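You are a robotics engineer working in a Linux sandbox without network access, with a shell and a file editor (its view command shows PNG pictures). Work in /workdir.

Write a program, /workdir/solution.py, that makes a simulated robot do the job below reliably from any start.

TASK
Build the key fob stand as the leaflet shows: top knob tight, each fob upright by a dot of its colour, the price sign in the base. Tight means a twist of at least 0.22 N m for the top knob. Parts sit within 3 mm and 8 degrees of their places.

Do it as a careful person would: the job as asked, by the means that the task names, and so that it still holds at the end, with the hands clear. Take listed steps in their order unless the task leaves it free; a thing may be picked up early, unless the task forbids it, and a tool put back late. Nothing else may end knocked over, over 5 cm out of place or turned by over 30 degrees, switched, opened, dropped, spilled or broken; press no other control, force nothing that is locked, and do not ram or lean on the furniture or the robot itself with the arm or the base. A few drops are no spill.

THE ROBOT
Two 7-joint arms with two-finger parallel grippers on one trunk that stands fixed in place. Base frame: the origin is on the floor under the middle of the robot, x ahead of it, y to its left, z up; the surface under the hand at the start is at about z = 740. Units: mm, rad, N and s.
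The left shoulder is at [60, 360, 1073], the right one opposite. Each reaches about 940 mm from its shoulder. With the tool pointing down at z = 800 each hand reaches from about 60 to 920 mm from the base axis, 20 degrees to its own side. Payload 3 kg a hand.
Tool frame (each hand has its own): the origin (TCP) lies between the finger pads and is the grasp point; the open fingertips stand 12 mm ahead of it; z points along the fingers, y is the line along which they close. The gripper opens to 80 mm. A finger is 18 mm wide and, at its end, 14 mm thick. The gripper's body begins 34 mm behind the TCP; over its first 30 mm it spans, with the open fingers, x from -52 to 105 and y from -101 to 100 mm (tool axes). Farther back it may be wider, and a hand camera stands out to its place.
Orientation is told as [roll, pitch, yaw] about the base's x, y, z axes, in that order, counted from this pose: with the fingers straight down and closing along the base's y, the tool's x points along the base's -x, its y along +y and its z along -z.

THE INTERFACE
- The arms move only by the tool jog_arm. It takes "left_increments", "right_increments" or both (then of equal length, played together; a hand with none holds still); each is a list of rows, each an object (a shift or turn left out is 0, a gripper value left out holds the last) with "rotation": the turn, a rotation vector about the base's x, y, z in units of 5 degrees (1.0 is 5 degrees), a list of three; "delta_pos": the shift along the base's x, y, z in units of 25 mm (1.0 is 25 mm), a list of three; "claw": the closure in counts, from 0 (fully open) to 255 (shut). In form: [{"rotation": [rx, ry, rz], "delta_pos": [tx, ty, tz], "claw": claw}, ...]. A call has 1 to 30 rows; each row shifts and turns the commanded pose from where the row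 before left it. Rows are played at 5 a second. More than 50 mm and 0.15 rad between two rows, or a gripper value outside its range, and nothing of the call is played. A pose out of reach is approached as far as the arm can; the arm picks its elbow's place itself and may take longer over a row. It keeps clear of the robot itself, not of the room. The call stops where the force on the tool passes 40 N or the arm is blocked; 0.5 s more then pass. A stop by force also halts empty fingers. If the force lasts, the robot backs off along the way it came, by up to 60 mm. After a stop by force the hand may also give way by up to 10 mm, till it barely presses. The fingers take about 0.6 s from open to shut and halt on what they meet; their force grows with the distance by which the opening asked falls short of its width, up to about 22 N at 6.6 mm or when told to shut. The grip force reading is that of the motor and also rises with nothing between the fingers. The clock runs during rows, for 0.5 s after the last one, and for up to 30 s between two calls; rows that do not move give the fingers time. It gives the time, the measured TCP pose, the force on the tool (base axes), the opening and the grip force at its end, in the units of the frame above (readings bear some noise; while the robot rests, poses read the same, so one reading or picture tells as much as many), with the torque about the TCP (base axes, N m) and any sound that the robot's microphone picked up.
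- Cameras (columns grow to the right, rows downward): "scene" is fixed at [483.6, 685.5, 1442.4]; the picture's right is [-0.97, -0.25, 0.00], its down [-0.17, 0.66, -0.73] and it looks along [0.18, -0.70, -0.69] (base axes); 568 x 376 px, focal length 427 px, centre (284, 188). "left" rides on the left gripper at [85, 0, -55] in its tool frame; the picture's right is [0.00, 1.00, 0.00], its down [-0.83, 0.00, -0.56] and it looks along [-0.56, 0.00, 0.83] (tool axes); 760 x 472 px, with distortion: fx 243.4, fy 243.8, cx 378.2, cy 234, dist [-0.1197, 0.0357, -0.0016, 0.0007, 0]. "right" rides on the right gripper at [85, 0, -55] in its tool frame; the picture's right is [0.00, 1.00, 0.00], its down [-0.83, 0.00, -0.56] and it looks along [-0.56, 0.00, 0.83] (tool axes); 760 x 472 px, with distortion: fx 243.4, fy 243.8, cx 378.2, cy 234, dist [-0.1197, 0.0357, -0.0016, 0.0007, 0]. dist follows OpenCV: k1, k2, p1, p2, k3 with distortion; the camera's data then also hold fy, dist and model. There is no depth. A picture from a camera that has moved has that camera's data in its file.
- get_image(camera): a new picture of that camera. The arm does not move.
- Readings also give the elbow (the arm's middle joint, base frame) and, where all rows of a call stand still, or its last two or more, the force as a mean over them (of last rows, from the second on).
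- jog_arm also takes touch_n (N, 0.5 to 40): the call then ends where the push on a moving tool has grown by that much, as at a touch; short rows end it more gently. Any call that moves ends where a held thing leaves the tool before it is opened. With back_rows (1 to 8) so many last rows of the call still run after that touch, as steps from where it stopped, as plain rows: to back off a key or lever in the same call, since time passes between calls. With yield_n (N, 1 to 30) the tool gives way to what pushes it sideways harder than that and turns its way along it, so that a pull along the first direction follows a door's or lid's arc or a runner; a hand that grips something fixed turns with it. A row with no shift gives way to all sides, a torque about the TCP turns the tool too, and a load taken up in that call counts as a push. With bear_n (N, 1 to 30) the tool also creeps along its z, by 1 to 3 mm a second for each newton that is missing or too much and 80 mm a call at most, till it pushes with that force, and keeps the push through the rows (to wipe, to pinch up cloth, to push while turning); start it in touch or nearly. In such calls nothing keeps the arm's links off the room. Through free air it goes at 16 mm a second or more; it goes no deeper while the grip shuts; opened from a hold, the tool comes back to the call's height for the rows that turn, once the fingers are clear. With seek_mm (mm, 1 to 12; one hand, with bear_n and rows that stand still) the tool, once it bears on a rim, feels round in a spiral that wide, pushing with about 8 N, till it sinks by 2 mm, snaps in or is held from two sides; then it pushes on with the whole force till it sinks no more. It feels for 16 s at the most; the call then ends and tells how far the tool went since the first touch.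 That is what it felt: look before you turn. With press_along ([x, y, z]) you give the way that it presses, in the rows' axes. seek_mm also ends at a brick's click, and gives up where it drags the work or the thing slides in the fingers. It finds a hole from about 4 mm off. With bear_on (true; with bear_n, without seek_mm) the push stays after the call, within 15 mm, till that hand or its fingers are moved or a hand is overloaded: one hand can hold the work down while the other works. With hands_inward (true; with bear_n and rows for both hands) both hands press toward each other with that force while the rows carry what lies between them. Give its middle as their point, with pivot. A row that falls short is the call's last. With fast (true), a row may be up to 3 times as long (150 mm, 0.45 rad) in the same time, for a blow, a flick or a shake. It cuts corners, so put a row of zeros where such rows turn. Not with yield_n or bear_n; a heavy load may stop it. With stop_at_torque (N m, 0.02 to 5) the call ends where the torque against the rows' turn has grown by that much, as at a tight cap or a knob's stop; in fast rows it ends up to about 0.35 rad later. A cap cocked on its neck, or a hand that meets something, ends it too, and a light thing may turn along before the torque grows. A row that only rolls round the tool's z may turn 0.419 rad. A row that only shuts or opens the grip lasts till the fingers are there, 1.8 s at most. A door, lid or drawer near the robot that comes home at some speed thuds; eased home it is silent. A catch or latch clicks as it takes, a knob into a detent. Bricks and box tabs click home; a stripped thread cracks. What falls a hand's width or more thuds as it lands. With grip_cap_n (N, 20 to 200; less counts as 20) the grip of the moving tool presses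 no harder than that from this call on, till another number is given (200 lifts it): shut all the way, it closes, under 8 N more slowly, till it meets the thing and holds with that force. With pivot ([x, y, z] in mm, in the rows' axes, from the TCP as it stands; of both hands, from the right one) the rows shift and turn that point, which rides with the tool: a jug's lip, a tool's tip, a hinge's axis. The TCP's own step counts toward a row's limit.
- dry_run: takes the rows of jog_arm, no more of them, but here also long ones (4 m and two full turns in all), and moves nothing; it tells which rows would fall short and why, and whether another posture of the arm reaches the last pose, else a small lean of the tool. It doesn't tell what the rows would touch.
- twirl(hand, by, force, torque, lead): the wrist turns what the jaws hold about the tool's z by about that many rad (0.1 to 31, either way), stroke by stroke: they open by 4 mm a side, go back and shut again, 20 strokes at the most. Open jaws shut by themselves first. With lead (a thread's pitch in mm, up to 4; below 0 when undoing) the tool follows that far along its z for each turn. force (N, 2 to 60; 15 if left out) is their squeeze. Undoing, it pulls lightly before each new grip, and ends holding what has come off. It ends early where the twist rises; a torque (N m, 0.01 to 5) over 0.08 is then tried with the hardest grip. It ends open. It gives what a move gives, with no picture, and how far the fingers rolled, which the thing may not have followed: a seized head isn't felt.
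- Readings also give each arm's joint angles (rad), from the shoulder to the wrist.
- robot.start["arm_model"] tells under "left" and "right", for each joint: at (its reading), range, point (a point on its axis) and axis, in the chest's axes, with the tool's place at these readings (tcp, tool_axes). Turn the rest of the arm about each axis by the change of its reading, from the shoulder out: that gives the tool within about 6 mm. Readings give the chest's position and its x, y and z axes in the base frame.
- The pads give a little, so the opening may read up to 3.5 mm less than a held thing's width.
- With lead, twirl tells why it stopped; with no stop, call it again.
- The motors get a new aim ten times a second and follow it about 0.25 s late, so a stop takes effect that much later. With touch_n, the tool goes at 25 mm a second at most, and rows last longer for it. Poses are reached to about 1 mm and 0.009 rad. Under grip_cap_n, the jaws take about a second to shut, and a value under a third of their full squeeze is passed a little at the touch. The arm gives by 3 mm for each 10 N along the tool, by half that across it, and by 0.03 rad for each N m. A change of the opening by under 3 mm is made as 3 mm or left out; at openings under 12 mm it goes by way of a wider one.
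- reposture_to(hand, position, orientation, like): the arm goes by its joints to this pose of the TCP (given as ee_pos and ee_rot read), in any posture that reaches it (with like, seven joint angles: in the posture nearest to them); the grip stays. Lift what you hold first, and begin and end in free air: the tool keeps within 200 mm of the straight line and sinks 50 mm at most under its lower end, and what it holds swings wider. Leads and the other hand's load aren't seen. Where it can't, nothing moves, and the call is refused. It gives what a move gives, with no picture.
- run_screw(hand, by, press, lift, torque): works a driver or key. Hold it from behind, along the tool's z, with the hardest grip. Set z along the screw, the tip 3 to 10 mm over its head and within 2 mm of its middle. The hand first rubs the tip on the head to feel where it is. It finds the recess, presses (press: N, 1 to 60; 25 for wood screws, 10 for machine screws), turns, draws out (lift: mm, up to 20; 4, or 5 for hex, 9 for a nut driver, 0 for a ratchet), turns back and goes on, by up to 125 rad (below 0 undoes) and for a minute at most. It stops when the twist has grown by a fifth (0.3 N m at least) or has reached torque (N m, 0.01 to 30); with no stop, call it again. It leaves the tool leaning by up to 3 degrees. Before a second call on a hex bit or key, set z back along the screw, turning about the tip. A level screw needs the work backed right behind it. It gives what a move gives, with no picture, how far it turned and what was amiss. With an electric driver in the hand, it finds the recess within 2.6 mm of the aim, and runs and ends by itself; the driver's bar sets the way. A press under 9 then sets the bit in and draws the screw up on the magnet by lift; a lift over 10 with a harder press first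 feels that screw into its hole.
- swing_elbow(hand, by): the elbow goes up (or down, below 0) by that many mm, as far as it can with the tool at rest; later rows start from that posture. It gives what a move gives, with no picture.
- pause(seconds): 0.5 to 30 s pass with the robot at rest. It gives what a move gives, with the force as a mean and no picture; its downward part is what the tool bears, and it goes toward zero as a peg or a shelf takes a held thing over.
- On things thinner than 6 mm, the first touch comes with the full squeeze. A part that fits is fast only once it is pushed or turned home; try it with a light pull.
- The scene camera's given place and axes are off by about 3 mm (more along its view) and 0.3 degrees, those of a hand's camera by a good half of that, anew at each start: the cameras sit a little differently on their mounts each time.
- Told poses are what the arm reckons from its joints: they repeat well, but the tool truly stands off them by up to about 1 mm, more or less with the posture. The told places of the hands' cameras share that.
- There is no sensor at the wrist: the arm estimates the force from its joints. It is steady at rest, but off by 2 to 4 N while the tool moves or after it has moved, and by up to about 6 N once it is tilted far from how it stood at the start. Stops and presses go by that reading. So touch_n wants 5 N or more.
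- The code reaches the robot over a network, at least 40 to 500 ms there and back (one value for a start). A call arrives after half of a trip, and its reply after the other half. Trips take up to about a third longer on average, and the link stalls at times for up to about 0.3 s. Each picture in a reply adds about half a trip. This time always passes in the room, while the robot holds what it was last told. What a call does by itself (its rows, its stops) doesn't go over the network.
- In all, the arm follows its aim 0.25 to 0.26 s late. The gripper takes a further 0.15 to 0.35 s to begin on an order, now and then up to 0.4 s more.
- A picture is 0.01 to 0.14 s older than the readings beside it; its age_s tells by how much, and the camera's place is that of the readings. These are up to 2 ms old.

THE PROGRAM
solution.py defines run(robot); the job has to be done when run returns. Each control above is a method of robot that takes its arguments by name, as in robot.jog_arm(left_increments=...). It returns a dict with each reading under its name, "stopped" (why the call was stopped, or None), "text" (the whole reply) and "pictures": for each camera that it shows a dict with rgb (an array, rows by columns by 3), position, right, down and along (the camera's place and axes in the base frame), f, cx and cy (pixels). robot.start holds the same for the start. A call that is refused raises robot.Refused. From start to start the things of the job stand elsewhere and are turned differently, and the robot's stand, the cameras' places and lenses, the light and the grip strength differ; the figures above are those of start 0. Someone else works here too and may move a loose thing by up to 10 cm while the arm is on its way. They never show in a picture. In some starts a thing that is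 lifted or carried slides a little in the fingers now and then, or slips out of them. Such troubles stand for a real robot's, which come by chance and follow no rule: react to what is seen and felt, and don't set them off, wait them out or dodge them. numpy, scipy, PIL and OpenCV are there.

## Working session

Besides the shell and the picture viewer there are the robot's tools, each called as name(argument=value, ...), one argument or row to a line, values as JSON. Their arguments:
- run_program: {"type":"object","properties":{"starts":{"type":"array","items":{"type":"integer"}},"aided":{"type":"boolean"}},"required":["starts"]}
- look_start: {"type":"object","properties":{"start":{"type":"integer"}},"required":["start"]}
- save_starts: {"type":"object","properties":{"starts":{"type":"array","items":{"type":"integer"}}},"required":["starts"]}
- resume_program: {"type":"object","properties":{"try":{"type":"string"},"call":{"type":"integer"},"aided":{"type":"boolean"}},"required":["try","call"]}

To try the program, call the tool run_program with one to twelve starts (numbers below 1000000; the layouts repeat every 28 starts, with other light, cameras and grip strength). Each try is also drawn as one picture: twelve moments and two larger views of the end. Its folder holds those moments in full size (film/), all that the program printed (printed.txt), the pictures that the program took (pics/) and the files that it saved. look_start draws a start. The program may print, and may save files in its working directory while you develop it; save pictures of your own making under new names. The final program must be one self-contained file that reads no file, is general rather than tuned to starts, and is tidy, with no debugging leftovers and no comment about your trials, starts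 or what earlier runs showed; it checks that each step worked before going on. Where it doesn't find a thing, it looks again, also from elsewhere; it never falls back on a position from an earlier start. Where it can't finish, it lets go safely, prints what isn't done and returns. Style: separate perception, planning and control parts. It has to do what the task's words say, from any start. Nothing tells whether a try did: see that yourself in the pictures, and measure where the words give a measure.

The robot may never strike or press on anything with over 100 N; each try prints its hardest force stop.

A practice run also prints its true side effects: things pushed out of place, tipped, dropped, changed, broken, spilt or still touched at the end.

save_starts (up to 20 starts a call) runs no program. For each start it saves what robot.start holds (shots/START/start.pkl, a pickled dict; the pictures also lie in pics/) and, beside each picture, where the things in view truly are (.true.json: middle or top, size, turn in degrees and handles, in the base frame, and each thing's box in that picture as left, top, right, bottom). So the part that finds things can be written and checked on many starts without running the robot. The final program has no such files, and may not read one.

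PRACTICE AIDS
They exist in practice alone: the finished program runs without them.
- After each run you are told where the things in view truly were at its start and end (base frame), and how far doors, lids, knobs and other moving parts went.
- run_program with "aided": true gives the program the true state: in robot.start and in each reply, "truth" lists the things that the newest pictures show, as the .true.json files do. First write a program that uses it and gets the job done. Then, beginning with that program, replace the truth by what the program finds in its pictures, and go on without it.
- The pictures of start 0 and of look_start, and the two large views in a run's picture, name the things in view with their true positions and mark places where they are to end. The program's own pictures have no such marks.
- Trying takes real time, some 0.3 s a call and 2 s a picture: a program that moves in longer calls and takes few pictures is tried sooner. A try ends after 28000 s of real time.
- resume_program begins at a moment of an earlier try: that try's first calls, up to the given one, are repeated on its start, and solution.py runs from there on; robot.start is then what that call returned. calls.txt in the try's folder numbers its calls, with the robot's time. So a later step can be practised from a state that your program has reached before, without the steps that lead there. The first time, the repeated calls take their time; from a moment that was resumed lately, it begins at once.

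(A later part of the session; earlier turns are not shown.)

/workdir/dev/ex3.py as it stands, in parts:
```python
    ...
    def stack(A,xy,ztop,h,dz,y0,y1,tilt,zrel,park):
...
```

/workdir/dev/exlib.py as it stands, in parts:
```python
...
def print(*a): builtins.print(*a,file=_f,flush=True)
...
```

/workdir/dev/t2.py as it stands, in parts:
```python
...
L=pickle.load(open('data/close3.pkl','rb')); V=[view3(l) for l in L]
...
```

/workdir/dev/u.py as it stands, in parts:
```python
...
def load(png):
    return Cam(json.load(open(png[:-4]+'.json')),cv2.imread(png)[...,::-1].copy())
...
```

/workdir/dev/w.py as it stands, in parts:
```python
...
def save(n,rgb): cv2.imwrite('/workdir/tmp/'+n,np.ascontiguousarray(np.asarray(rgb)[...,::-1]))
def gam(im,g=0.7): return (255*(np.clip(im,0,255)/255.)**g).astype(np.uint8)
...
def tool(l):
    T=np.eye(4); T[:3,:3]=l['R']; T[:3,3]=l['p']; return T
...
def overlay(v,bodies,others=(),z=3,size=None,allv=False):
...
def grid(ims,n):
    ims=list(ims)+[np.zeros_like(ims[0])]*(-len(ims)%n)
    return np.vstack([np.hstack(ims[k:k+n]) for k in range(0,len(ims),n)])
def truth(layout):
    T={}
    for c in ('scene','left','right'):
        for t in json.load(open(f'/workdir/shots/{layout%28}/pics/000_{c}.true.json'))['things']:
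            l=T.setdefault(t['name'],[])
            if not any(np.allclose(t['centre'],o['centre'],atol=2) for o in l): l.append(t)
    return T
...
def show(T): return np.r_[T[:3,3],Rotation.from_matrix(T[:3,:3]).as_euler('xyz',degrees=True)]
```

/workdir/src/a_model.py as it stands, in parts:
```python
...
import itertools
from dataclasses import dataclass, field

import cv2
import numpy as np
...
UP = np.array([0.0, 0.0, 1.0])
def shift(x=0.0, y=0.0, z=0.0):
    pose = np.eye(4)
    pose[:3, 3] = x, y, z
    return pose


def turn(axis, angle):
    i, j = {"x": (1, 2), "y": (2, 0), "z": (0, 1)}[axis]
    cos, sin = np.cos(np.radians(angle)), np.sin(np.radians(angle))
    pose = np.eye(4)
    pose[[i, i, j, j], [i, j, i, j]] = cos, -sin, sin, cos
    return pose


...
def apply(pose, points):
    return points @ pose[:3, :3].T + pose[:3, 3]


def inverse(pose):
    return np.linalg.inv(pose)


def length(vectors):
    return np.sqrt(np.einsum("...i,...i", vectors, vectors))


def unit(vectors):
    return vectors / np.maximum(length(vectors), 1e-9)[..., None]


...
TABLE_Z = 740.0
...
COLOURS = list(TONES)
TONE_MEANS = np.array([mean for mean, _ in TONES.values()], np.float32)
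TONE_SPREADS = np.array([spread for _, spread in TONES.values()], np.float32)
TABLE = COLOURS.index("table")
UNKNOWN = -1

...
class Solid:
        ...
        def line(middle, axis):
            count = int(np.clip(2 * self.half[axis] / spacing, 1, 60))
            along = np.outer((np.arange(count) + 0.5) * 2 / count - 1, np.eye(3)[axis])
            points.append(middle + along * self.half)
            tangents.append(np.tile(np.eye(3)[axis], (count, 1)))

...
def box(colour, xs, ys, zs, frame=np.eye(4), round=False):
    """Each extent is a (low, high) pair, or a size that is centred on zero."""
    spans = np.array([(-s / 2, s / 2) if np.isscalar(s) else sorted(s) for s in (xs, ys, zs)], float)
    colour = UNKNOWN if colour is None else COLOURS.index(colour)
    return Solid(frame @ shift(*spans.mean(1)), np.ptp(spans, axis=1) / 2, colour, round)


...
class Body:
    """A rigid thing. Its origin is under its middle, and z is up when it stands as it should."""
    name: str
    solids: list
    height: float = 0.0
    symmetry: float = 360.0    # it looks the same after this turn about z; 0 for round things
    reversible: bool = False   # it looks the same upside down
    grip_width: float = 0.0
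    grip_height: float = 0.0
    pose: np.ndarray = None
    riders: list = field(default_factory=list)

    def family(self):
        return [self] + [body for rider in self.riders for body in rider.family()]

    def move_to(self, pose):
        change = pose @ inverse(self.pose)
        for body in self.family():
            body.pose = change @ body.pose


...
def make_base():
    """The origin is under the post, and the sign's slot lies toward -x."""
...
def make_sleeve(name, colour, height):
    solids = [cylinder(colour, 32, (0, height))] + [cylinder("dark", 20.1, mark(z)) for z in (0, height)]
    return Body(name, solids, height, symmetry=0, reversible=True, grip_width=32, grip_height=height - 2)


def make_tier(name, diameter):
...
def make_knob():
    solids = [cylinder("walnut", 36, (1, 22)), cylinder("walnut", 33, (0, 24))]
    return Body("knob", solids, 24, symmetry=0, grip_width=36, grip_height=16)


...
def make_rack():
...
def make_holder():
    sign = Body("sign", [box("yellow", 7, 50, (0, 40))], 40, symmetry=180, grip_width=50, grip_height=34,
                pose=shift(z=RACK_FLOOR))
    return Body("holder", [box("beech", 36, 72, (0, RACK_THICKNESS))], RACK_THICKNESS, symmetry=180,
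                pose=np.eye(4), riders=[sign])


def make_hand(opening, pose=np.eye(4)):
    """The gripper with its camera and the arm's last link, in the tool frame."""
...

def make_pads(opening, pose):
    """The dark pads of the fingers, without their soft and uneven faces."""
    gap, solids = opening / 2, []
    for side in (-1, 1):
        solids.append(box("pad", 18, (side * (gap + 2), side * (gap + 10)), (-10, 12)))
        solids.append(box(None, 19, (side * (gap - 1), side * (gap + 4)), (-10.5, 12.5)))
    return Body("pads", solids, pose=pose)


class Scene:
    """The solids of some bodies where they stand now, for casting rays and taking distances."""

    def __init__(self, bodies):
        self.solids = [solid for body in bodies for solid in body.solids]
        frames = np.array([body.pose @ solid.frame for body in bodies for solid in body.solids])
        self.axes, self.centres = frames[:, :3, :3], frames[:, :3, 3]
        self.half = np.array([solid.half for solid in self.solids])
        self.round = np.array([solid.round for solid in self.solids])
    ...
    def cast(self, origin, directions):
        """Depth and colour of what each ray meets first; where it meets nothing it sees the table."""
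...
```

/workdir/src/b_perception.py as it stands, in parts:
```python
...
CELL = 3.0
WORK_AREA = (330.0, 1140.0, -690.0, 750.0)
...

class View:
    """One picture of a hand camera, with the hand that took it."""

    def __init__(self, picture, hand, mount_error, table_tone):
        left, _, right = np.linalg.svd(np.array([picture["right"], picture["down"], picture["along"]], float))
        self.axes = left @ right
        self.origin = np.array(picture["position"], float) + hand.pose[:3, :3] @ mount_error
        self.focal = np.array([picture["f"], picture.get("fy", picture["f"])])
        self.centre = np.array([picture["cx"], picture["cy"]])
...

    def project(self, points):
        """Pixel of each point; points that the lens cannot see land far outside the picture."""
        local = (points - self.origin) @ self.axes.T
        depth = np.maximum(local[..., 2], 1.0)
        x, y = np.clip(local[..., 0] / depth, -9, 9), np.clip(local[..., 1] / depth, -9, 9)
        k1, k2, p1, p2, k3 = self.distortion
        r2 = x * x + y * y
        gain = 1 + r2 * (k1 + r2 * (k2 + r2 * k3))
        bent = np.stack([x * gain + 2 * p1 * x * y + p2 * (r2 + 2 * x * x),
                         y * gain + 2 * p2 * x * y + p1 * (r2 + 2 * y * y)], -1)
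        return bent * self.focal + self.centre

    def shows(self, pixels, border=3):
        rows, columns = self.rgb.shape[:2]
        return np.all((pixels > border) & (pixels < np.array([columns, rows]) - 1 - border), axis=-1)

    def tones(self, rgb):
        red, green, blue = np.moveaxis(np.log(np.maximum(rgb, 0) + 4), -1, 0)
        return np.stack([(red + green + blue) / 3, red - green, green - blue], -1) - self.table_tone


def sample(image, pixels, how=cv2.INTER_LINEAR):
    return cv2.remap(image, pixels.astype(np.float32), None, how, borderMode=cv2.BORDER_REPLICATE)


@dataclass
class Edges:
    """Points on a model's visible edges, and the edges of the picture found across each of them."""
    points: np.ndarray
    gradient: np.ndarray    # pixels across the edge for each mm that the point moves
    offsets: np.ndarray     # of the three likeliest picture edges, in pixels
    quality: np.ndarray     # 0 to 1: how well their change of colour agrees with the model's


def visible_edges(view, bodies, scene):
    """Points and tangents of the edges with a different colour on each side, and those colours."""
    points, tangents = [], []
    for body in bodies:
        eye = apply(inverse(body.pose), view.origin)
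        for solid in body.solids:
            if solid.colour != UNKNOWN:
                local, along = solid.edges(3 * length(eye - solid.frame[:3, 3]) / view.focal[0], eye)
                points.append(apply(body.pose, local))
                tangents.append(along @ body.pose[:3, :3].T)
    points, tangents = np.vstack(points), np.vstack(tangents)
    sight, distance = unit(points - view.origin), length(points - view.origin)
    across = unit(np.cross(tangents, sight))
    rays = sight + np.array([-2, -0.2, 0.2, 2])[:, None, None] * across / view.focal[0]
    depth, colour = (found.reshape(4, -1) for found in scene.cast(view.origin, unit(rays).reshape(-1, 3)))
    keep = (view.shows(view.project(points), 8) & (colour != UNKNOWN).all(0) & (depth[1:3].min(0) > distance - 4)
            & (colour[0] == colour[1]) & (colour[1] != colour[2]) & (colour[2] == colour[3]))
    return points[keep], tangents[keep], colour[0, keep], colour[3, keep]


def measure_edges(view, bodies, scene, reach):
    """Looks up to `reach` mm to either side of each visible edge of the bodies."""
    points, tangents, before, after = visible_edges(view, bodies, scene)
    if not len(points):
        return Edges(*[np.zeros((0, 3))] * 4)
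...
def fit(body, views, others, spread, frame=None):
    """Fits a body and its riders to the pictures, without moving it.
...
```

View /workdir/tmp/a.png

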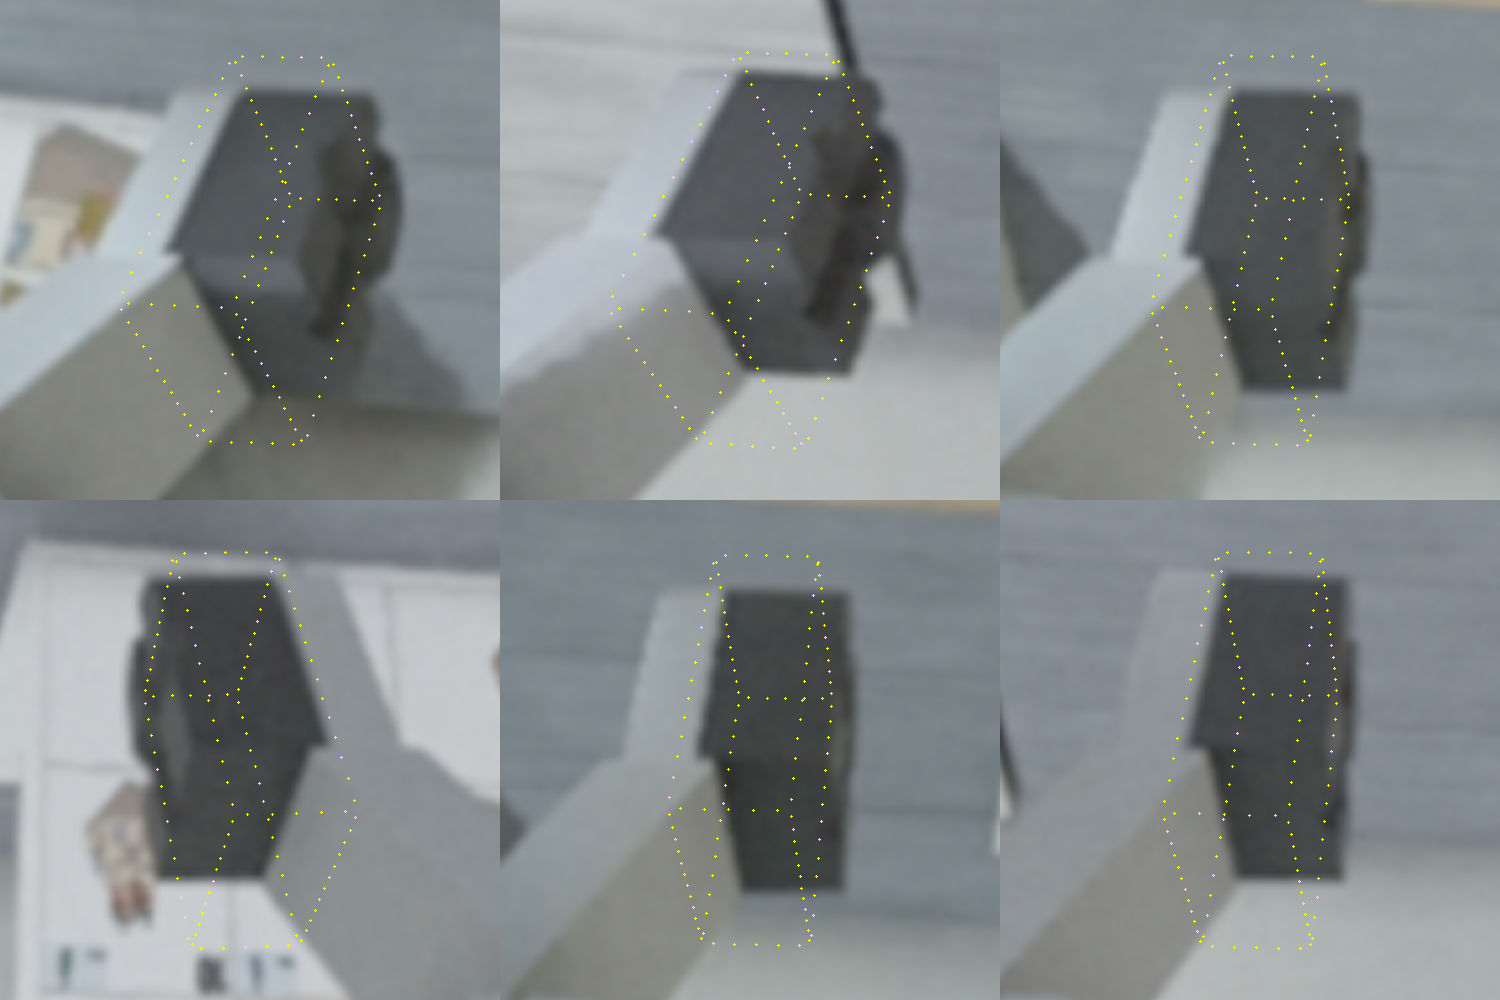

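```bash
cd /workdir && cat > dev/t4.py <<'E'
__name__='x'
exec(open('dev/t2.py').read())
from scipy.optimize import least_squares
def pads(w,pose,d):
    gap=w/2; S=[]
    for side in (-1,1):
        S.append(box('pad',d[0],(side*(gap+d[1]),side*(gap+d[2])),(d[3],d[4])))
        S.append(box(None,d[0]+1,(side*(gap-1),side*(gap+1.5)),(d[3]-.5,d[4]+.5)))
    return Body('pads',S,pose=pose)
def res(d,m,i):
    l=L[i]; T=tool(l); v=View(l['pic'],Body('',[],pose=T),m,np.zeros(3,np.float32)); b=pads(l['w'],T,d)
    return v,b,measure_edges(v,[b],Scene([b]),2)
d=np.array([17,.5,8.7,-6,10.5]); m=np.zeros((2,3))
for k in (0,1):
    v,b,e=res(d,m[k],k); p,s=fit(b,[v],[],(4,4,4,0,0,0),b.pose); m[k]=-(inverse(b.pose)@p)[:3,3]; print(m[k],s, 'BA', b.pose[:3,:3].T@(V[k].origin-v.origin))
for it in range(3):
    A=[];y=[]
    for i in range(8):
        v,b,e=res(d,m[i%2],i); k=np.argmax(e.quality*np.exp(-(e.offsets/3)**2),1); q=e.quality[np.arange(len(k)),k]; o=e.offsets[np.arange(len(k)),k]
        l=apply(inverse(b.pose),e.points); g=e.gradient@b.pose[:3,:3]; J=np.zeros((len(l),11)); gap=L[i]['w']/2
        J[:,0]=(abs(abs(l[:,0])-d[0]/2)<.01)*g[:,0]*np.sign(l[:,0])/2
        J[:,2]=(abs(abs(l[:,1])-gap-d[2])<.01)*g[:,1]*np.sign(l[:,1])
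        J[:,3]=(abs(l[:,2]-d[3])<.01)*g[:,2]
        J[:,5+3*(i%2):8+3*(i%2)]=-g
        A.append(J[q>.4]); y.append(o[q>.4])
    A=np.vstack(A); y=np.concatenate(y); w=np.ones(len(y))
    for _ in range(15):
        x=np.linalg.solve(A.T@(w[:,None]*A)+np.eye(11)*.05,A.T@(w*y)); r=y-A@x; w=1/(1+(r/.4)**2)
    d+=x[:5]; m+=x[5:].reshape(2,3); print(d,m.ravel(),np.percentile(abs(r),[50,75,90]),len(r))
ims=[]
for i in (0,1,4,5):
    v,b,e=res(d,m[i%2],i); ims.append(overlay(v,[b],size=750)[250:500])
save('a.png',grid(ims,2))
E
python3 dev/t4.py
```

```text
[ 0.95 -2.44 -4.62] 0.6371788097376151 BA [ 1.84 -1.85 -4.03]
[-5.42 -1.05  1.5 ] 0.6218899123578279 BA [-4.05 -1.1   2.96]
[20.25  0.5   9.07 -2.69 10.5 ] [ 2.88 -2.24 -2.3  -3.55 -1.06  4.27] [0.28 0.52 1.25] 506
[20.23  0.5   8.78 -2.56 10.5 ] [ 2.23 -2.25 -1.77 -4.2  -1.1   4.78] [0.28 0.72 1.08] 534
[20.19  0.5   8.7  -2.54 10.5 ] [ 2.06 -2.25 -1.64 -4.36 -1.11  4.9 ] [0.26 0.71 1.04] 536
```

View /workdir/tmp/a.png

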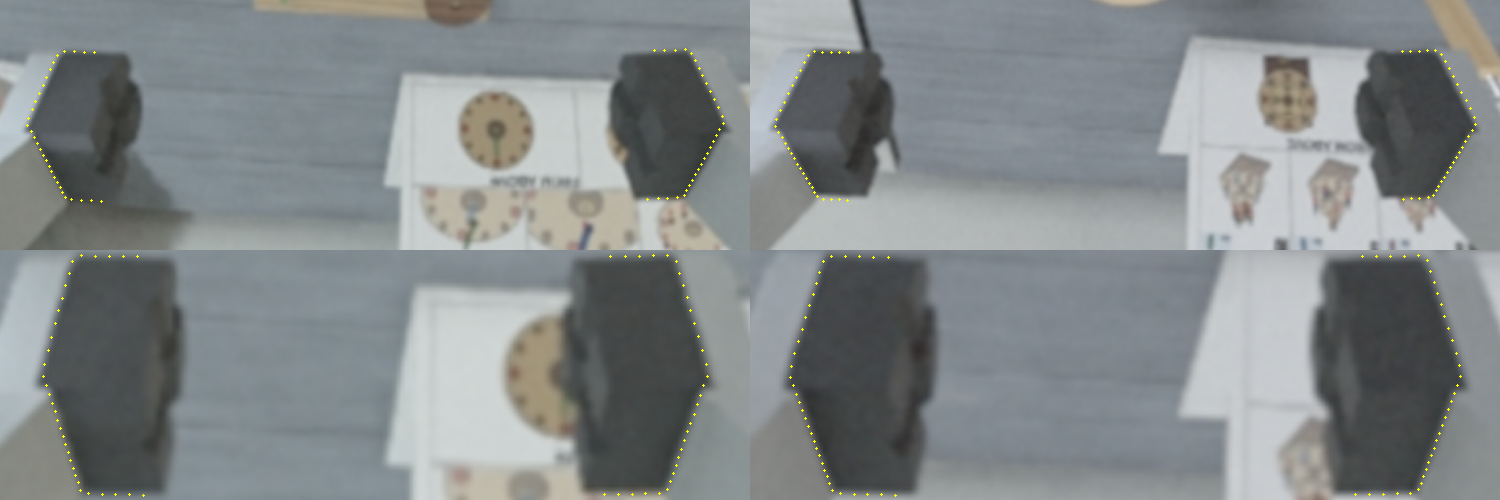

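```bash
cd /workdir && cat > dev/t4.py <<'E'
__name__='x'
exec(open('dev/t2.py').read())
def pads(w,pose,d):
    gap=w/2; S=[]
    for side in (-1,1):
        S.append(box('pad',(d[0]-8,d[0]),(side*(gap+.5),side*(gap+d[1])),(-7,d[2])))
        S.append(box(None,(-9,9.5),(side*(gap-1),side*(gap+1.5)),(-8,10)))
        S.append(box(None,(-9,9.5),(side*(gap-1),side*(gap+14)),(-10,-4)))
    return Body('pads',S,pose=pose)
def res(d,m,l):
    T=tool(l); v=View(l['pic'],Body('',[],pose=T),m,np.zeros(3,np.float32)); b=pads(l['w'],T,d)
    return v,b,measure_edges(v,[b],Scene([b]),2)
d=np.array([8.75,8.7,9.5]); m=np.zeros((2,3))
for k in (0,1):
    v,b,e=res(d,m[k],L[k]); p,s=fit(b,[v],[],(4,4,4,0,0,0),b.pose); m[k]=-(inverse(b.pose)@p)[:3,3]; print(m[k],s, 'BA', b.pose[:3,:3].T@(V[k].origin-v.origin))
for it in range(3):
    A=[];y=[]
    for i in range(8):
        v,b,e=res(d,m[i%2],L[i]); k=np.argmax(e.quality*np.exp(-(e.offsets/3)**2),1); q=e.quality[np.arange(len(k)),k]; o=e.offsets[np.arange(len(k)),k]
        l=apply(inverse(b.pose),e.points); g=e.gradient@b.pose[:3,:3]; J=np.zeros((len(l),8)); gap=L[i]['w']/2
        J[:,0]=(abs(abs(l[:,1])-gap-d[1])<.01)*g[:,1]*np.sign(l[:,1]); J[:,1]=J[:,0]*(l[:,2]-3)/10
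        J[:,2+3*(i%2):5+3*(i%2)]=-g
        A.append(J[q>.4]); y.append(o[q>.4])
    A=np.vstack(A); y=np.concatenate(y); w=np.ones(len(y))
    for _ in range(15):
        x=np.linalg.solve(A.T@(w[:,None]*A)+np.eye(8)*.05,A.T@(w*y)); r=y-A@x; w=1/(1+(r/.4)**2)
    d[1]+=x[0]; m+=x[2:].reshape(2,3); print(d,x[1],m.ravel(),np.percentile(abs(r),[50,75,90]),len(r))
def one(l):
    v,b,e=res(d,np.zeros(3),l); p,s=fit(b,[v],[],(4,4,4,0,0,0),b.pose); return np.r_[-(inverse(b.pose)@p)[:3,3],s,apply(inverse(b.pose),v.origin)]
for side in ('left','right'):
    R=np.array([one(l) for l in L if l['side']==side]); print(side,np.median(R,0),R.std(0))
R=[]
for s in range(28):
    st=pickle.load(open(f'shots/{s}/start.pkl','rb'))
    for side in ('left','right'):
        R.append(one(dict(pic=st['pictures'][side],p=st[side+'_ee_pos'],R=Rotation.from_euler('xyz',st[side+'_ee_rot']).as_matrix()@np.diag([-1.,1,-1]),w=st[side+'_width'])))
R=np.array(R); print(R.mean(0),R.std(0),R.min(0),R.max(0),sep='\n'); print(np.c_[R[::2,:4],R[1::2,:4]][:10])
for s in range(28,32):
    S=pickle.load(open(f'data/survey{s}.pkl','rb'))
    for side in ('left','right'):
        R=np.array([one(l) for l in S if l['side']==side])[:,:4]; print(side,np.median(R,0),R.std(0))
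E
python3 dev/t4.py
```

```text
[ 1.09 -2.35 -2.84] 0.9032264202802136 BA [ 1.84 -1.85 -4.03]
[-5.21 -0.89  3.19] 0.8811765643993094 BA [-4.05 -1.1   2.96]
[8.75 9.39 9.5 ] -0.11193714438440117 [ 2.22 -2.25 -3.94 -4.16 -1.02  2.57] [0.16 0.28 0.43] 236
[8.75 9.41 9.5 ] -0.10354087110535819 [ 2.28 -2.24 -3.99 -4.13 -1.02  2.56] [0.16 0.26 0.4 ] 235
[8.75 9.41 9.5 ] -0.1086406361725953 [ 2.27 -2.25 -3.98 -4.13 -1.02  2.56] [0.16 0.26 0.39] 235
left [  2.28  -1.89  -4.25   0.9   85.6    0.93 -54.8 ] [0.2  0.34 0.36 0.07 0.2  0.24 0.28]
right [ -4.03  -1.05   2.33   0.85  85.99   1.18 -55.93] [0.21 0.31 0.59 0.09 0.2  0.3  0.29]
[ -0.58  -0.95   0.42   0.85  85.66   0.97 -55.32]
[1.6  0.99 2.01 0.06 0.22 0.21 0.62]
[ -4.03  -3.8   -3.96   0.71  85.2    0.6  -56.2 ]
[  3.1    1.01   5.21   0.91  86.2    1.41 -54.4 ]
[[-2.88  0.01  2.65  0.88 -1.91 -1.14  2.73  0.71]
 [ 1.68 -0.22 -1.3   0.9  -1.51 -3.8   0.05  0.9 ]
 [ 1.75 -1.08 -2.03  0.91 -2.37 -2.15  2.68  0.81]
 [ 2.13 -2.06 -3.96  0.91 -4.03 -0.9   2.29  0.82]
 [-0.97 -1.15 -0.6   0.87 -3.29 -0.47  2.37  0.89]
 [-0.26 -1.55  1.25  0.89  0.78 -3.1   1.1   0.76]
 [-0.48 -0.09  0.43  0.9  -0.83 -0.87  1.34  0.75]
 [ 0.06  0.51  0.91  0.87 -1.42 -0.06  2.22  0.87]
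 [-2.74 -0.49  3.92  0.87 -3.76 -2.61  5.21  0.75]
 [ 0.58 -0.95 -0.43  0.87 -1.38 -2.49 -0.32  0.9 ]]
left [ 1.37 -0.78 -3.85  0.85] [0.13 0.35 0.33 0.03]
right [-1.08 -1.37  1.17  0.9 ] [0.11 0.25 0.32 0.02]
left [-1.73 -0.92 -1.3   0.9 ] [0.12 0.3  0.18 0.01]
right [-0.66  0.17  0.57  0.88] [0.14 0.89 0.52 0.03]
left [ 0.87 -1.22 -4.06  0.85] [0.11 0.05 0.2  0.05]
right [-1.4  -2.66  5.48  0.9 ] [0.11 0.41 0.25 0.  ]
left [ 1.35  2.02 -0.92  0.9 ] [0.21 0.14 0.3  0.02]
right [ 1.91 -2.41 -1.11  0.9 ] [0.3  0.25 0.25 0.03]
```

```bash
cd /workdir && python3 - <<'E'
s=open('src/a_model.py').read()
a=s.index('def make_pads'); b=s.index('class Scene')
s=s[:a]+'''def make_pads(opening, pose):
    """The camera's side of the dark finger pads; their uneven faces and their roots are masked."""
    gap, solids = opening / 2, []
    for side in (-1, 1):
        solids.append(box("pad", (0, 8.75), (side * (gap + 0.5), side * (gap + 9.4)), (-7, 9.5)))
        solids.append(box(None, 19, (side * (gap - 1), side * (gap + 1.5)), (-8, 10)))
        solids.append(box(None, 19, (side * (gap - 1), side * (gap + 14)), (-10, -4)))
    return Body("pads", solids, pose=pose)


'''+s[b:]
open('src/a_model.py','w').write(s)
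s=open('src/b_perception.py').read()
a=s.index('class View'); b=s.index('    def project')
s=s[:a]+'''def camera_pose(picture):
    left, _, right = np.linalg.svd(np.array([picture["right"], picture["down"], picture["along"]], float))
    pose = shift(*picture["position"])
    pose[:3, :3] = (left @ right).T
    return pose


class View:
    """One picture of a hand camera, with the hand that took it."""

    def __init__(self, picture, hand, mount_error=np.zeros(3), table_tone=np.zeros(3)):
        pose = camera_pose(picture)
        self.axes = pose[:3, :3].T
        self.origin = pose[:3, 3] + hand.pose[:3, :3] @ mount_error
        self.focal = np.array([picture["f"], picture.get("fy", picture["f"])])
        self.centre = np.array([picture["cx"], picture["cy"]])
        self.distortion = np.array(picture.get("dist", np.zeros(5)), float)
        self.hand = hand
        self.rgb = cv2.GaussianBlur(np.asarray(picture["rgb"], np.float32), (0, 0), 0.6)
        self.table_tone = np.float32(table_tone)

'''+s[b:]
s=s.replace('''- self.table_tone

''','''- self.table_tone

    @cached_property
    def colour_odds(self):
        """For each colour, how likely each pixel is to show it."""
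        tones = self.tones(self.rgb)
        odds = np.array([(1 + length((tones - mean) / spread) ** 2 / 8) ** -5
                         for mean, spread in zip(TONE_MEANS, TONE_SPREADS)])
        return odds / (odds.sum(0) + 0.002)

    def depth_of(self, bodies):
        """A picture of how far away the bodies are, a little wider than they are."""
        rows, columns = self.rgb.shape[:2]
        pixels = np.stack(np.meshgrid(np.arange(1, columns, 3), np.arange(1, rows, 3)), -1)
        flat = cv2.undistortPoints(((pixels - self.centre) / self.focal).reshape(-1, 1, 2), np.eye(3), self.distortion)
        rays = unit(np.c_[flat[:, 0], np.ones(len(flat))]) @ self.axes
        depth = Scene(bodies).cast(self.origin, rays)[0].reshape(pixels.shape[:2])
        return np.float32(ndimage.minimum_filter(depth, 3)).repeat(3, 0).repeat(3, 1)

    @cached_property
    def behind_hand(self):
        return np.uint8(np.isfinite(self.depth_of([self.hand])))


class Camera:
    """A hand's camera. It learns how it sits on its mount from the finger pads that it sees."""

    def __init__(self, picture, tool):
        self.to_tool = inverse(camera_pose(picture)) @ tool
        self.mount_error, self.table_tone = np.zeros(3), np.zeros(3)

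    def view(self, picture, opening):
        hand = make_hand(opening, camera_pose(picture) @ self.to_tool)
        return View(picture, hand, self.mount_error, self.table_tone)

    def calibrate(self, shots):
        """`shots` are pictures of the table, each with the opening of the fingers."""
        errors, tones = [], []
        for picture, opening in shots:
            pads = make_pads(opening, camera_pose(picture) @ self.to_tool)
            view = View(picture, Body("no hand", [], pose=pads.pose))
            pose, support = fit(pads, [view], [], (4, 4, 4, 0, 0, 0), pads.pose)
            errors.append((support, -apply(inverse(pads.pose), pose[:3, 3])))
            xs, ys = np.mgrid[520:900:6, -200:200:6]
            pixels = view.project(np.stack([xs, ys + 0.6 * view.origin[1], np.full(xs.shape, TABLE_Z)], -1))
            tones.append(view.tones(sample(view.rgb, pixels))[view.shows(pixels)])
        best = max(support for support, _ in errors)
        self.mount_error = np.median([error for support, error in errors if support >= 0.85 * best], 0)
        tones = np.vstack(tones)
        self.table_tone = np.percentile(tones, 30, axis=0)
        for _ in range(5):
            apart = length(tones[:, 1:] - self.table_tone[1:])
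            self.table_tone = np.median(tones[apart <= np.percentile(apart, 40)], 0)

''')
s+='''class TopView:
    """Several pictures laid over one grid of the table, at any height."""

    def __init__(self, views, area=WORK_AREA, cell=CELL):
        self.views, self.cell = views, cell
        self.grid = np.stack(np.mgrid[area[0]:area[1]:cell, area[2]:area[3]:cell], -1)
        self._sights, self._layers = {}, {}

    def sights(self, z):
        """For each picture: the pixel of each cell, its distance, and whether it is in sight."""
        if z not in self._sights:
            points = np.dstack([self.grid, np.full(self.grid.shape[:2], z)])
            self._sights[z] = []
            for view in self.views:
                pixels = np.float32(view.project(points))
                seen = view.shows(pixels) & (sample(view.behind_hand, pixels, cv2.INTER_NEAREST) == 0)
                self._sights[z].append((view, pixels, np.float32(length(points - view.origin)), seen))
        return self._sights[z]

    def layer(self, z, colour):
        """How likely each cell at that height is to be of that colour, and how likely not to be."""
        if (z, colour) not in self._layers:
            total, weights, least = 0.0, 1e-6, 1.0
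            for view, pixels, distance, seen in self.sights(z):
                odds, weight = sample(view.colour_odds[colour], pixels), seen * (300 / distance) ** 3
                total, weights = total + weight * odds, weights + weight
                least = np.where(seen, np.minimum(least, odds), least)
            self._layers[z, colour] = np.float32(total / weights), np.float32(1 - least)
        return self._layers[z, colour]

    def probes(self, body):
        """Groups of cells around the body's origin: those on each of its faces, and those around it."""
        scene, origin = Scene(body.family()), body.pose[:3, 3]
        span = int((length(scene.centres - origin) + length(scene.half)).max() / self.cell) + 4
        cells = np.stack(np.mgrid[-span:span + 1, -span:span + 1], -1)
        far = 1e5
        rays = unit(np.dstack([cells * self.cell, np.full(cells.shape[:2], -far)]))
        depth, colour = (a.reshape(cells.shape[:2]) for a in scene.cast(origin + far * UP, rays.reshape(-1, 3)))
        hit = np.isfinite(depth)
        level = 6 * np.floor((origin[2] + far + np.where(hit, depth, 0) * rays[..., 2] + 1 - TABLE_Z) / 6) + TABLE_Z
        gap, nearest = ndimage.distance_transform_edt(~hit, self.cell, return_indices=True)

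        def pick(mask, count, source, outside):
            rows, columns = np.nonzero(mask)
            chosen = np.random.default_rng(0).permutation(len(rows))[:count]
            at = rows[chosen], columns[chosen]
            like = tuple(source[:, at[0], at[1]])
            return [(*probe, outside) for probe in zip(cells[at], level[like], colour[like])]

        faces = []
        for one in set(colour[hit]) - {UNKNOWN}:
            inset = ndimage.distance_transform_edt(colour == one)
            faces.append(pick(np.abs(inset - min(2, inset.max() * 0.6)) < 0.7, 16, nearest, False))
        return faces, pick((np.abs(gap - 6) < 2) & (colour[tuple(nearest)] != UNKNOWN), 20, nearest, True)

    def vote(self, probes):
        total = np.zeros(self.grid.shape[:2], np.float32)
        rows, columns = total.shape
        for (down, right), z, colour, outside in probes:
            total[max(-down, 0):max(rows - down, 0), max(-right, 0):max(columns - right, 0)] += \\
                self.layer(z, colour)[outside][max(down, 0):max(rows + down, 0), max(right, 0):max(columns + right, 0)]
        return total / len(probes)

    def proposals(self, body, attitudes, count):
        """The likeliest poses of the body: one of the attitudes, shifted over the table."""
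        start = body.pose
        best, choice = np.zeros(self.grid.shape[:2]), np.zeros(self.grid.shape[:2], int)
        for index, attitude in enumerate(attitudes):
            body.move_to(attitude)
            faces, around = self.probes(body)
            score = np.prod([self.vote(face) + 0.05 for face in faces], 0) ** (1 / len(faces)) * self.vote(around)
            choice[score > best] = index
            best = np.maximum(best, score)
        body.move_to(start)
        peaks = np.argwhere((best == ndimage.maximum_filter(best, int(24 / self.cell))) & (best > 0.4 * best.max()))
        peaks = sorted(map(tuple, peaks), key=lambda peak: -best[peak])[:count]
        return [(best[peak], shift(*self.grid[peak]) @ attitudes[choice[peak]]) for peak in peaks]

    def sightings(self, body, attitudes, others, count=4):
        """Proposals fitted to the pictures, each with a score from 0 to 1, the best first."""
        start, found = body.pose, []
        for score, pose in self.proposals(body, attitudes, count):
            body.move_to(pose)
            pose, support = fit(body, self.views, others, (4, 4, 0, 0, 0, 5))
            found.append((np.sqrt(score * support), pose))
        body.move_to(start)
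        return sorted(found, key=lambda sighting: -sighting[0])

    def clutter(self, bodies):
        """How high each cell may be filled by things that are neither the table nor these bodies."""
        depths = [view.depth_of(bodies) for view in self.views]
        levels = (3, 12, 24, 36, 48, 66, 90, 130, 190, 280)
        height, filled = np.zeros(self.grid.shape[:2]), np.ones(self.grid.shape[:2], bool)
        for level, above in zip(levels, levels[1:]):
            strange, plain = 0, 0
            for (view, pixels, distance, seen), depth in zip(self.sights(TABLE_Z + level), depths):
                known = sample(depth, pixels, cv2.INTER_NEAREST)
                odd = np.isinf(known) & (sample(view.colour_odds[PLAIN].sum(0), pixels) < 0.5)
                strange, plain = strange + (seen & odd), plain + (seen & ~odd & (known > distance))
            solid = ndimage.binary_opening((strange >= 2) & (4 * plain < strange))
            filled &= ndimage.binary_closing(solid, iterations=2) | solid
            height[filled] = above
        return height


def standing(body):
    """The attitudes in which a body can stand on the table."""
    return [shift(z=TABLE_Z) @ turn("z", angle) for angle in np.arange(0, body.symmetry or 1, 6)]


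'''
open('src/b_perception.py','w').write(s)
s=open('src/a_model.py').read()
s=s.replace('from dataclasses import dataclass, field\n','from dataclasses import dataclass, field\nfrom functools import cached_property\n').replace('UNKNOWN = -1','PLAIN = [COLOURS.index(name) for name in ("table", "pad")]\nUNKNOWN = -1').replace("    pose: np.ndarray = None","    pose: np.ndarray = field(default_factory=shift)")
open('src/a_model.py','w').write(s)
E
cat >> dev/w.py <<'E'
def survey(s):
    S=pickle.load(open(f'/workdir/data/survey{s}.pkl','rb')); st=pickle.load(open(f'/workdir/shots/{s%28}/start.pkl','rb')); V=[]
    for side in ('left','right'):
        c=Camera(st['pictures'][side],tool(dict(p=st[side+'_ee_pos'],R=Rotation.from_euler('xyz',st[side+'_ee_rot']).as_matrix()@np.diag([-1.,1,-1]))))
        sh=[(l['pic'],l['w']) for l in S if l['side']==side]; c.calibrate(sh); V+=[c.view(*x) for x in sh]
    return V
def kit(): return [make_base(),make_rack(),make_tier('large tier',190),make_tier('small tier',112),make_holder(),make_sleeve('orange sleeve','orange',44),make_sleeve('long sleeve','walnut',54),make_sleeve('short sleeve','walnut',20),make_knob()]
E
cat > dev/t5.py <<'E'
exec(open('dev/w.py').read())
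out={}
for s in map(int,sys.argv[1:]):
    t0=time.time(); V=survey(s); top=TopView(V); T=truth(s); W=[]; line=[]
    for b in kit():
        f=top.sightings(b,standing(b),W); b.move_to(f[0][1]); W+=b.family()
        t=T.get({'base':'stand base'}.get(b.name,b.name)); e=''
        if t: e='e%.0f'%length(apply(b.pose,np.array([-30. if b.name=='base' else 0,0,0]))[:2]-t[0]['centre'][:2])
        line.append(f"{b.name[:5]} {e} "+'/'.join('%.0f'%(100*x[0]) for x in f[:2]))
    print(s,' | '.join(line),'%.1fs'%(time.time()-t0)); pickle.dump({b.name:b.pose for b in W if 'fob' not in b.name and b.name!='sign'},open(f'data/poses{s}.pkl','wb'))
E
python3 dev/t5.py 28 29 30 31 32 33 34 35 36 37 38 39
```

```text
28 base e0 57/27 | rack  23/22 | large e1 40/18 | small e1 60/21 | holde  65/40 | orang e2 55/33 | long  e2 78/24 | short e2 66/65 | knob  77/0 7.6s
29 base e1 55/28 | rack  23/21 | large e0 58/16 | small e1 61/25 | holde  73/38 | orang e1 50/32 | long  e1 80/25 | short e144 68/62 | knob  75/0 7.0s
30 base e1 52/50 | rack  25/24 | large e1 50/19 | small e0 67/24 | holde  67/41 | orang e1 51/12 | long  e1 78/26 | short e1 71/69 | knob  78/74 7.0s
31 base e1 53/52 | rack  22/21 | large e0 62/16 | small e1 64/19 | holde  66/42 | orang e1 57/19 | long  e1 82/22 | short e1 73/68 | knob  77/77 7.4s
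32 base e1 53/47 | rack  26/24 | large e1 59/14 | small e1 64/24 | holde  70/35 | orang e1 51/21 | long  e1 72/28 | short e1 63/59 | knob  72/0 7.3s
33 base e1 57/24 | rack  26/25 | large e2 49/18 | small e1 66/23 | holde  76/39 | orang e1 57/17 | long  e1 76/28 | short e1 71/59 | knob  77/75 7.0s
34 base e1 55/53 | rack  23/23 | large e1 56/18 | small e2 63/21 | holde  70/38 | orang e1 55/19 | long  e1 75/21 | short e1 72/60 | knob  80/0 7.1s
35 base e1 52/52 | rack  23/21 | large e2 61/13 | small e2 69/23 | holde  71/26 | orang e1 54/23 | long  e2 77/24 | short e1 72/41 | knob  78/73 7.4s
36 base e1 54/53 | rack  24/23 | large e2 49/18 | small e2 63/20 | holde  73/39 | orang e2 50/32 | long  e2 79/27 | short e2 70/62 | knob  74/73 7.1s
37 base e0 52/52 | rack  23/23 | large e1 50/19 | small e2 64/20 | holde  64/38 | orang e0 49/32 | long  e0 69/30 | short e0 67/60 | knob  77/72 6.5s
38 base e1 55/35 | rack  24/23 | large e1 49/16 | small e1 52/28 | holde  69/68 | orang e1 53/17 | long  e1 75/30 | short e1 71/69 | knob  75/70 6.3s
39 base e1 54/23 | rack  23/22 | large e1 47/15 | small e0 68/21 | holde  67/38 | orang e1 49/32 | long  e1 77/27 | short e0 66/65 | knob  77/70 6.2s
```

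```bash
cd /workdir && cat >> dev/w.py <<'E'
def render(v,bodies):
    px=np.stack(np.meshgrid(np.arange(760),np.arange(472)),-1)
    flat=cv2.undistortPointsIter(((px-v.centre)/v.focal).reshape(-1,1,2),np.eye(3),v.distortion,None,None,(3,30,1e-7))
    d,c=Scene(bodies).cast(v.origin,unit(np.c_[flat[:,0],np.ones(len(flat))])@v.axes); return d.reshape(472,760),c.reshape(472,760)
def world(s):
    P=pickle.load(open(f'/workdir/data/poses{s}.pkl','rb')); K=kit()
    for b in K: b.move_to(P[b.name])
    return K
E
cat > dev/t6.py <<'E'
exec(open('dev/w.py').read())
G={}
for s in (28,30,31,32,34,35,37,38,39):
    V=survey(s); K=world(s); W=[b for k in K for b in k.family()]
    print(s,V[0].table_tone,V[-1].table_tone,show(K[1].pose)[[0,1,5]],truth(s)['blue key fob'][0]['centre'])
    for v in V[1::2]:
        d,c=render(v,W+[v.hand]); t=v.tones(v.rgb)
        for k in K:
            dk,_=render(v,k.family()) 
            for col in set(c[(dk==d)&np.isfinite(d)])-{-1}:
                m=ndimage.binary_erosion((dk==d)&(c==col))
                x=t[m]; G.setdefault((COLOURS[col],k.name),[]).append(x[np.random.permutation(len(x))[:100]])
for k in sorted(G):
    x=np.vstack(G[k]); p=np.percentile(x,[10,50,90],axis=0); print(k,len(x),*p.T)
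V=survey(31); pal=np.array([[90,90,110],[255,255,255],[0,0,0],[50,50,50],[130,70,40],[230,200,130],[255,120,0],[255,255,0],[255,0,0],[0,0,255],[0,200,0.]])
ims=[]
for v in (V[2],survey(38)[5]): ims+=[gam(v.rgb),np.uint8(np.einsum('chw,ck->hwk',v.colour_odds,pal))]
save('a.png',grid(ims,2))
E
python3 dev/t6.py
```

```text
28 [ 4.47 -0.08 -0.03] [ 4.23 -0.18 -0.07] [781.08 167.56 135.3 ] [514.0, -244.0, 778.0]
30 [ 4.71 -0.09 -0.1 ] [ 4.26 -0.12 -0.09] [857.32 403.12 135.66] [553.0, -141.0, 778.0]
31 [ 4.44 -0.08 -0.11] [ 4.45 -0.07 -0.09] [709.42  90.35 141.13] [525.0, -325.0, 778.0]
32 [ 4.79 -0.08 -0.08] [ 4.54 -0.11 -0.09] [ 754.52 -123.12   95.65] [617.0, -150.0, 778.0]
34 [ 4.65 -0.12 -0.12] [ 4.7  -0.1  -0.08] [772.11 367.22 138.07] [613.0, -162.0, 778.0]
35 [ 4.6  -0.13 -0.11] [ 4.35 -0.09 -0.1 ] [665.49 462.18 138.93] [603.0, -121.0, 778.0]
37 [ 4.68 -0.12 -0.12] [ 4.29 -0.08 -0.08] [819.77 247.94 125.41] [521.0, -262.0, 778.0]
38 [ 4.64 -0.1  -0.09] [ 4.51 -0.1  -0.09] [835.62 326.65 138.82] [683.0, -192.0, 778.0]
39 [ 4.66 -0.1  -0.1 ] [ 4.48 -0.1  -0.1 ] [865.17 260.34 141.86] [547.0, -235.0, 778.0]
('beech', 'base') 3509 [-0.35  0.04  0.27] [0.23 0.27 0.31] [0.34 0.4  0.48]
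('beech', 'holder') 3068 [-0.9  -0.15  0.2 ] [0.19 0.23 0.29] [0.25 0.34 0.49]
('beech', 'large tier') 3500 [-0.09  0.36  0.5 ] [0.2  0.22 0.25] [0.3  0.35 0.4 ]
('beech', 'rack') 3500 [-0.68 -0.15  0.03] [-0.01  0.03  0.23] [-0.01  0.04  0.35]
('beech', 'small tier') 3500 [-0.38  0.38  0.52] [0.19 0.22 0.26] [0.3  0.34 0.41]
('blue', 'large tier') 601 [-0.19 -0.04  0.14] [-0.32 -0.1   0.11] [-0.42 -0.27  0.  ]
('blue', 'rack') 3500 [-0.17  0.34  0.49] [0.06 0.22 0.27] [0.05 0.35 0.4 ]
('dark', 'base') 2447 [-2.14 -1.23 -0.81] [0.28 0.42 0.56] [0.14 0.32 0.49]
('dark', 'large tier') 2781 [-1.11 -0.48 -0.14] [0.23 0.27 0.35] [0.36 0.45 0.62]
('dark', 'long sleeve') 1611 [-2.82 -2.06 -1.41] [0.2  0.42 0.57] [0.11 0.3  0.45]
('dark', 'orange sleeve') 2009 [-2.28 -1.54 -1.03] [0.75 0.89 1.28] [0.55 0.99 1.34]
('dark', 'short sleeve') 2367 [-2.68 -1.7  -0.72] [-0.01  0.29  0.48] [-0.03  0.18  0.37]
('dark', 'small tier') 2278 [-1.34 -0.48 -0.1 ] [0.23 0.28 0.39] [0.37 0.48 0.71]
('green', 'rack') 3439 [-0.22  0.05  0.45] [0.   0.19 0.24] [0.   0.28 0.38]
('green', 'small tier') 428 [-0.42 -0.06  0.13] [-0.36 -0.16  0.01] [0.45 0.54 0.59]
('orange', 'orange sleeve') 2800 [-0.9  -0.53  0.07] [0.52 0.66 0.74] [0.38 0.64 0.89]
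('red', 'large tier') 638 [-0.34 -0.14  0.1 ] [0.04 0.74 0.93] [-0.13  0.26  0.37]
('red', 'rack') 3500 [-0.24  0.34  0.5 ] [0.03 0.22 0.27] [0.03 0.34 0.4 ]
('walnut', 'base') 3600 [-0.94 -0.49 -0.31] [0.29 0.35 0.4 ] [0.2  0.29 0.35]
('walnut', 'knob') 2113 [-1.21 -0.59 -0.24] [0.23 0.33 0.39] [0.14 0.25 0.33]
('walnut', 'long sleeve') 2589 [-1.33 -0.9  -0.35] [0.21 0.34 0.43] [0.12 0.25 0.36]
('walnut', 'short sleeve') 2975 [-1.36 -0.76 -0.23] [0.18 0.28 0.38] [0.08 0.19 0.29]
('yellow', 'holder') 2966 [-0.78 -0.33  0.19] [0.25 0.31 0.36] [0.79 1.22 1.51]
```

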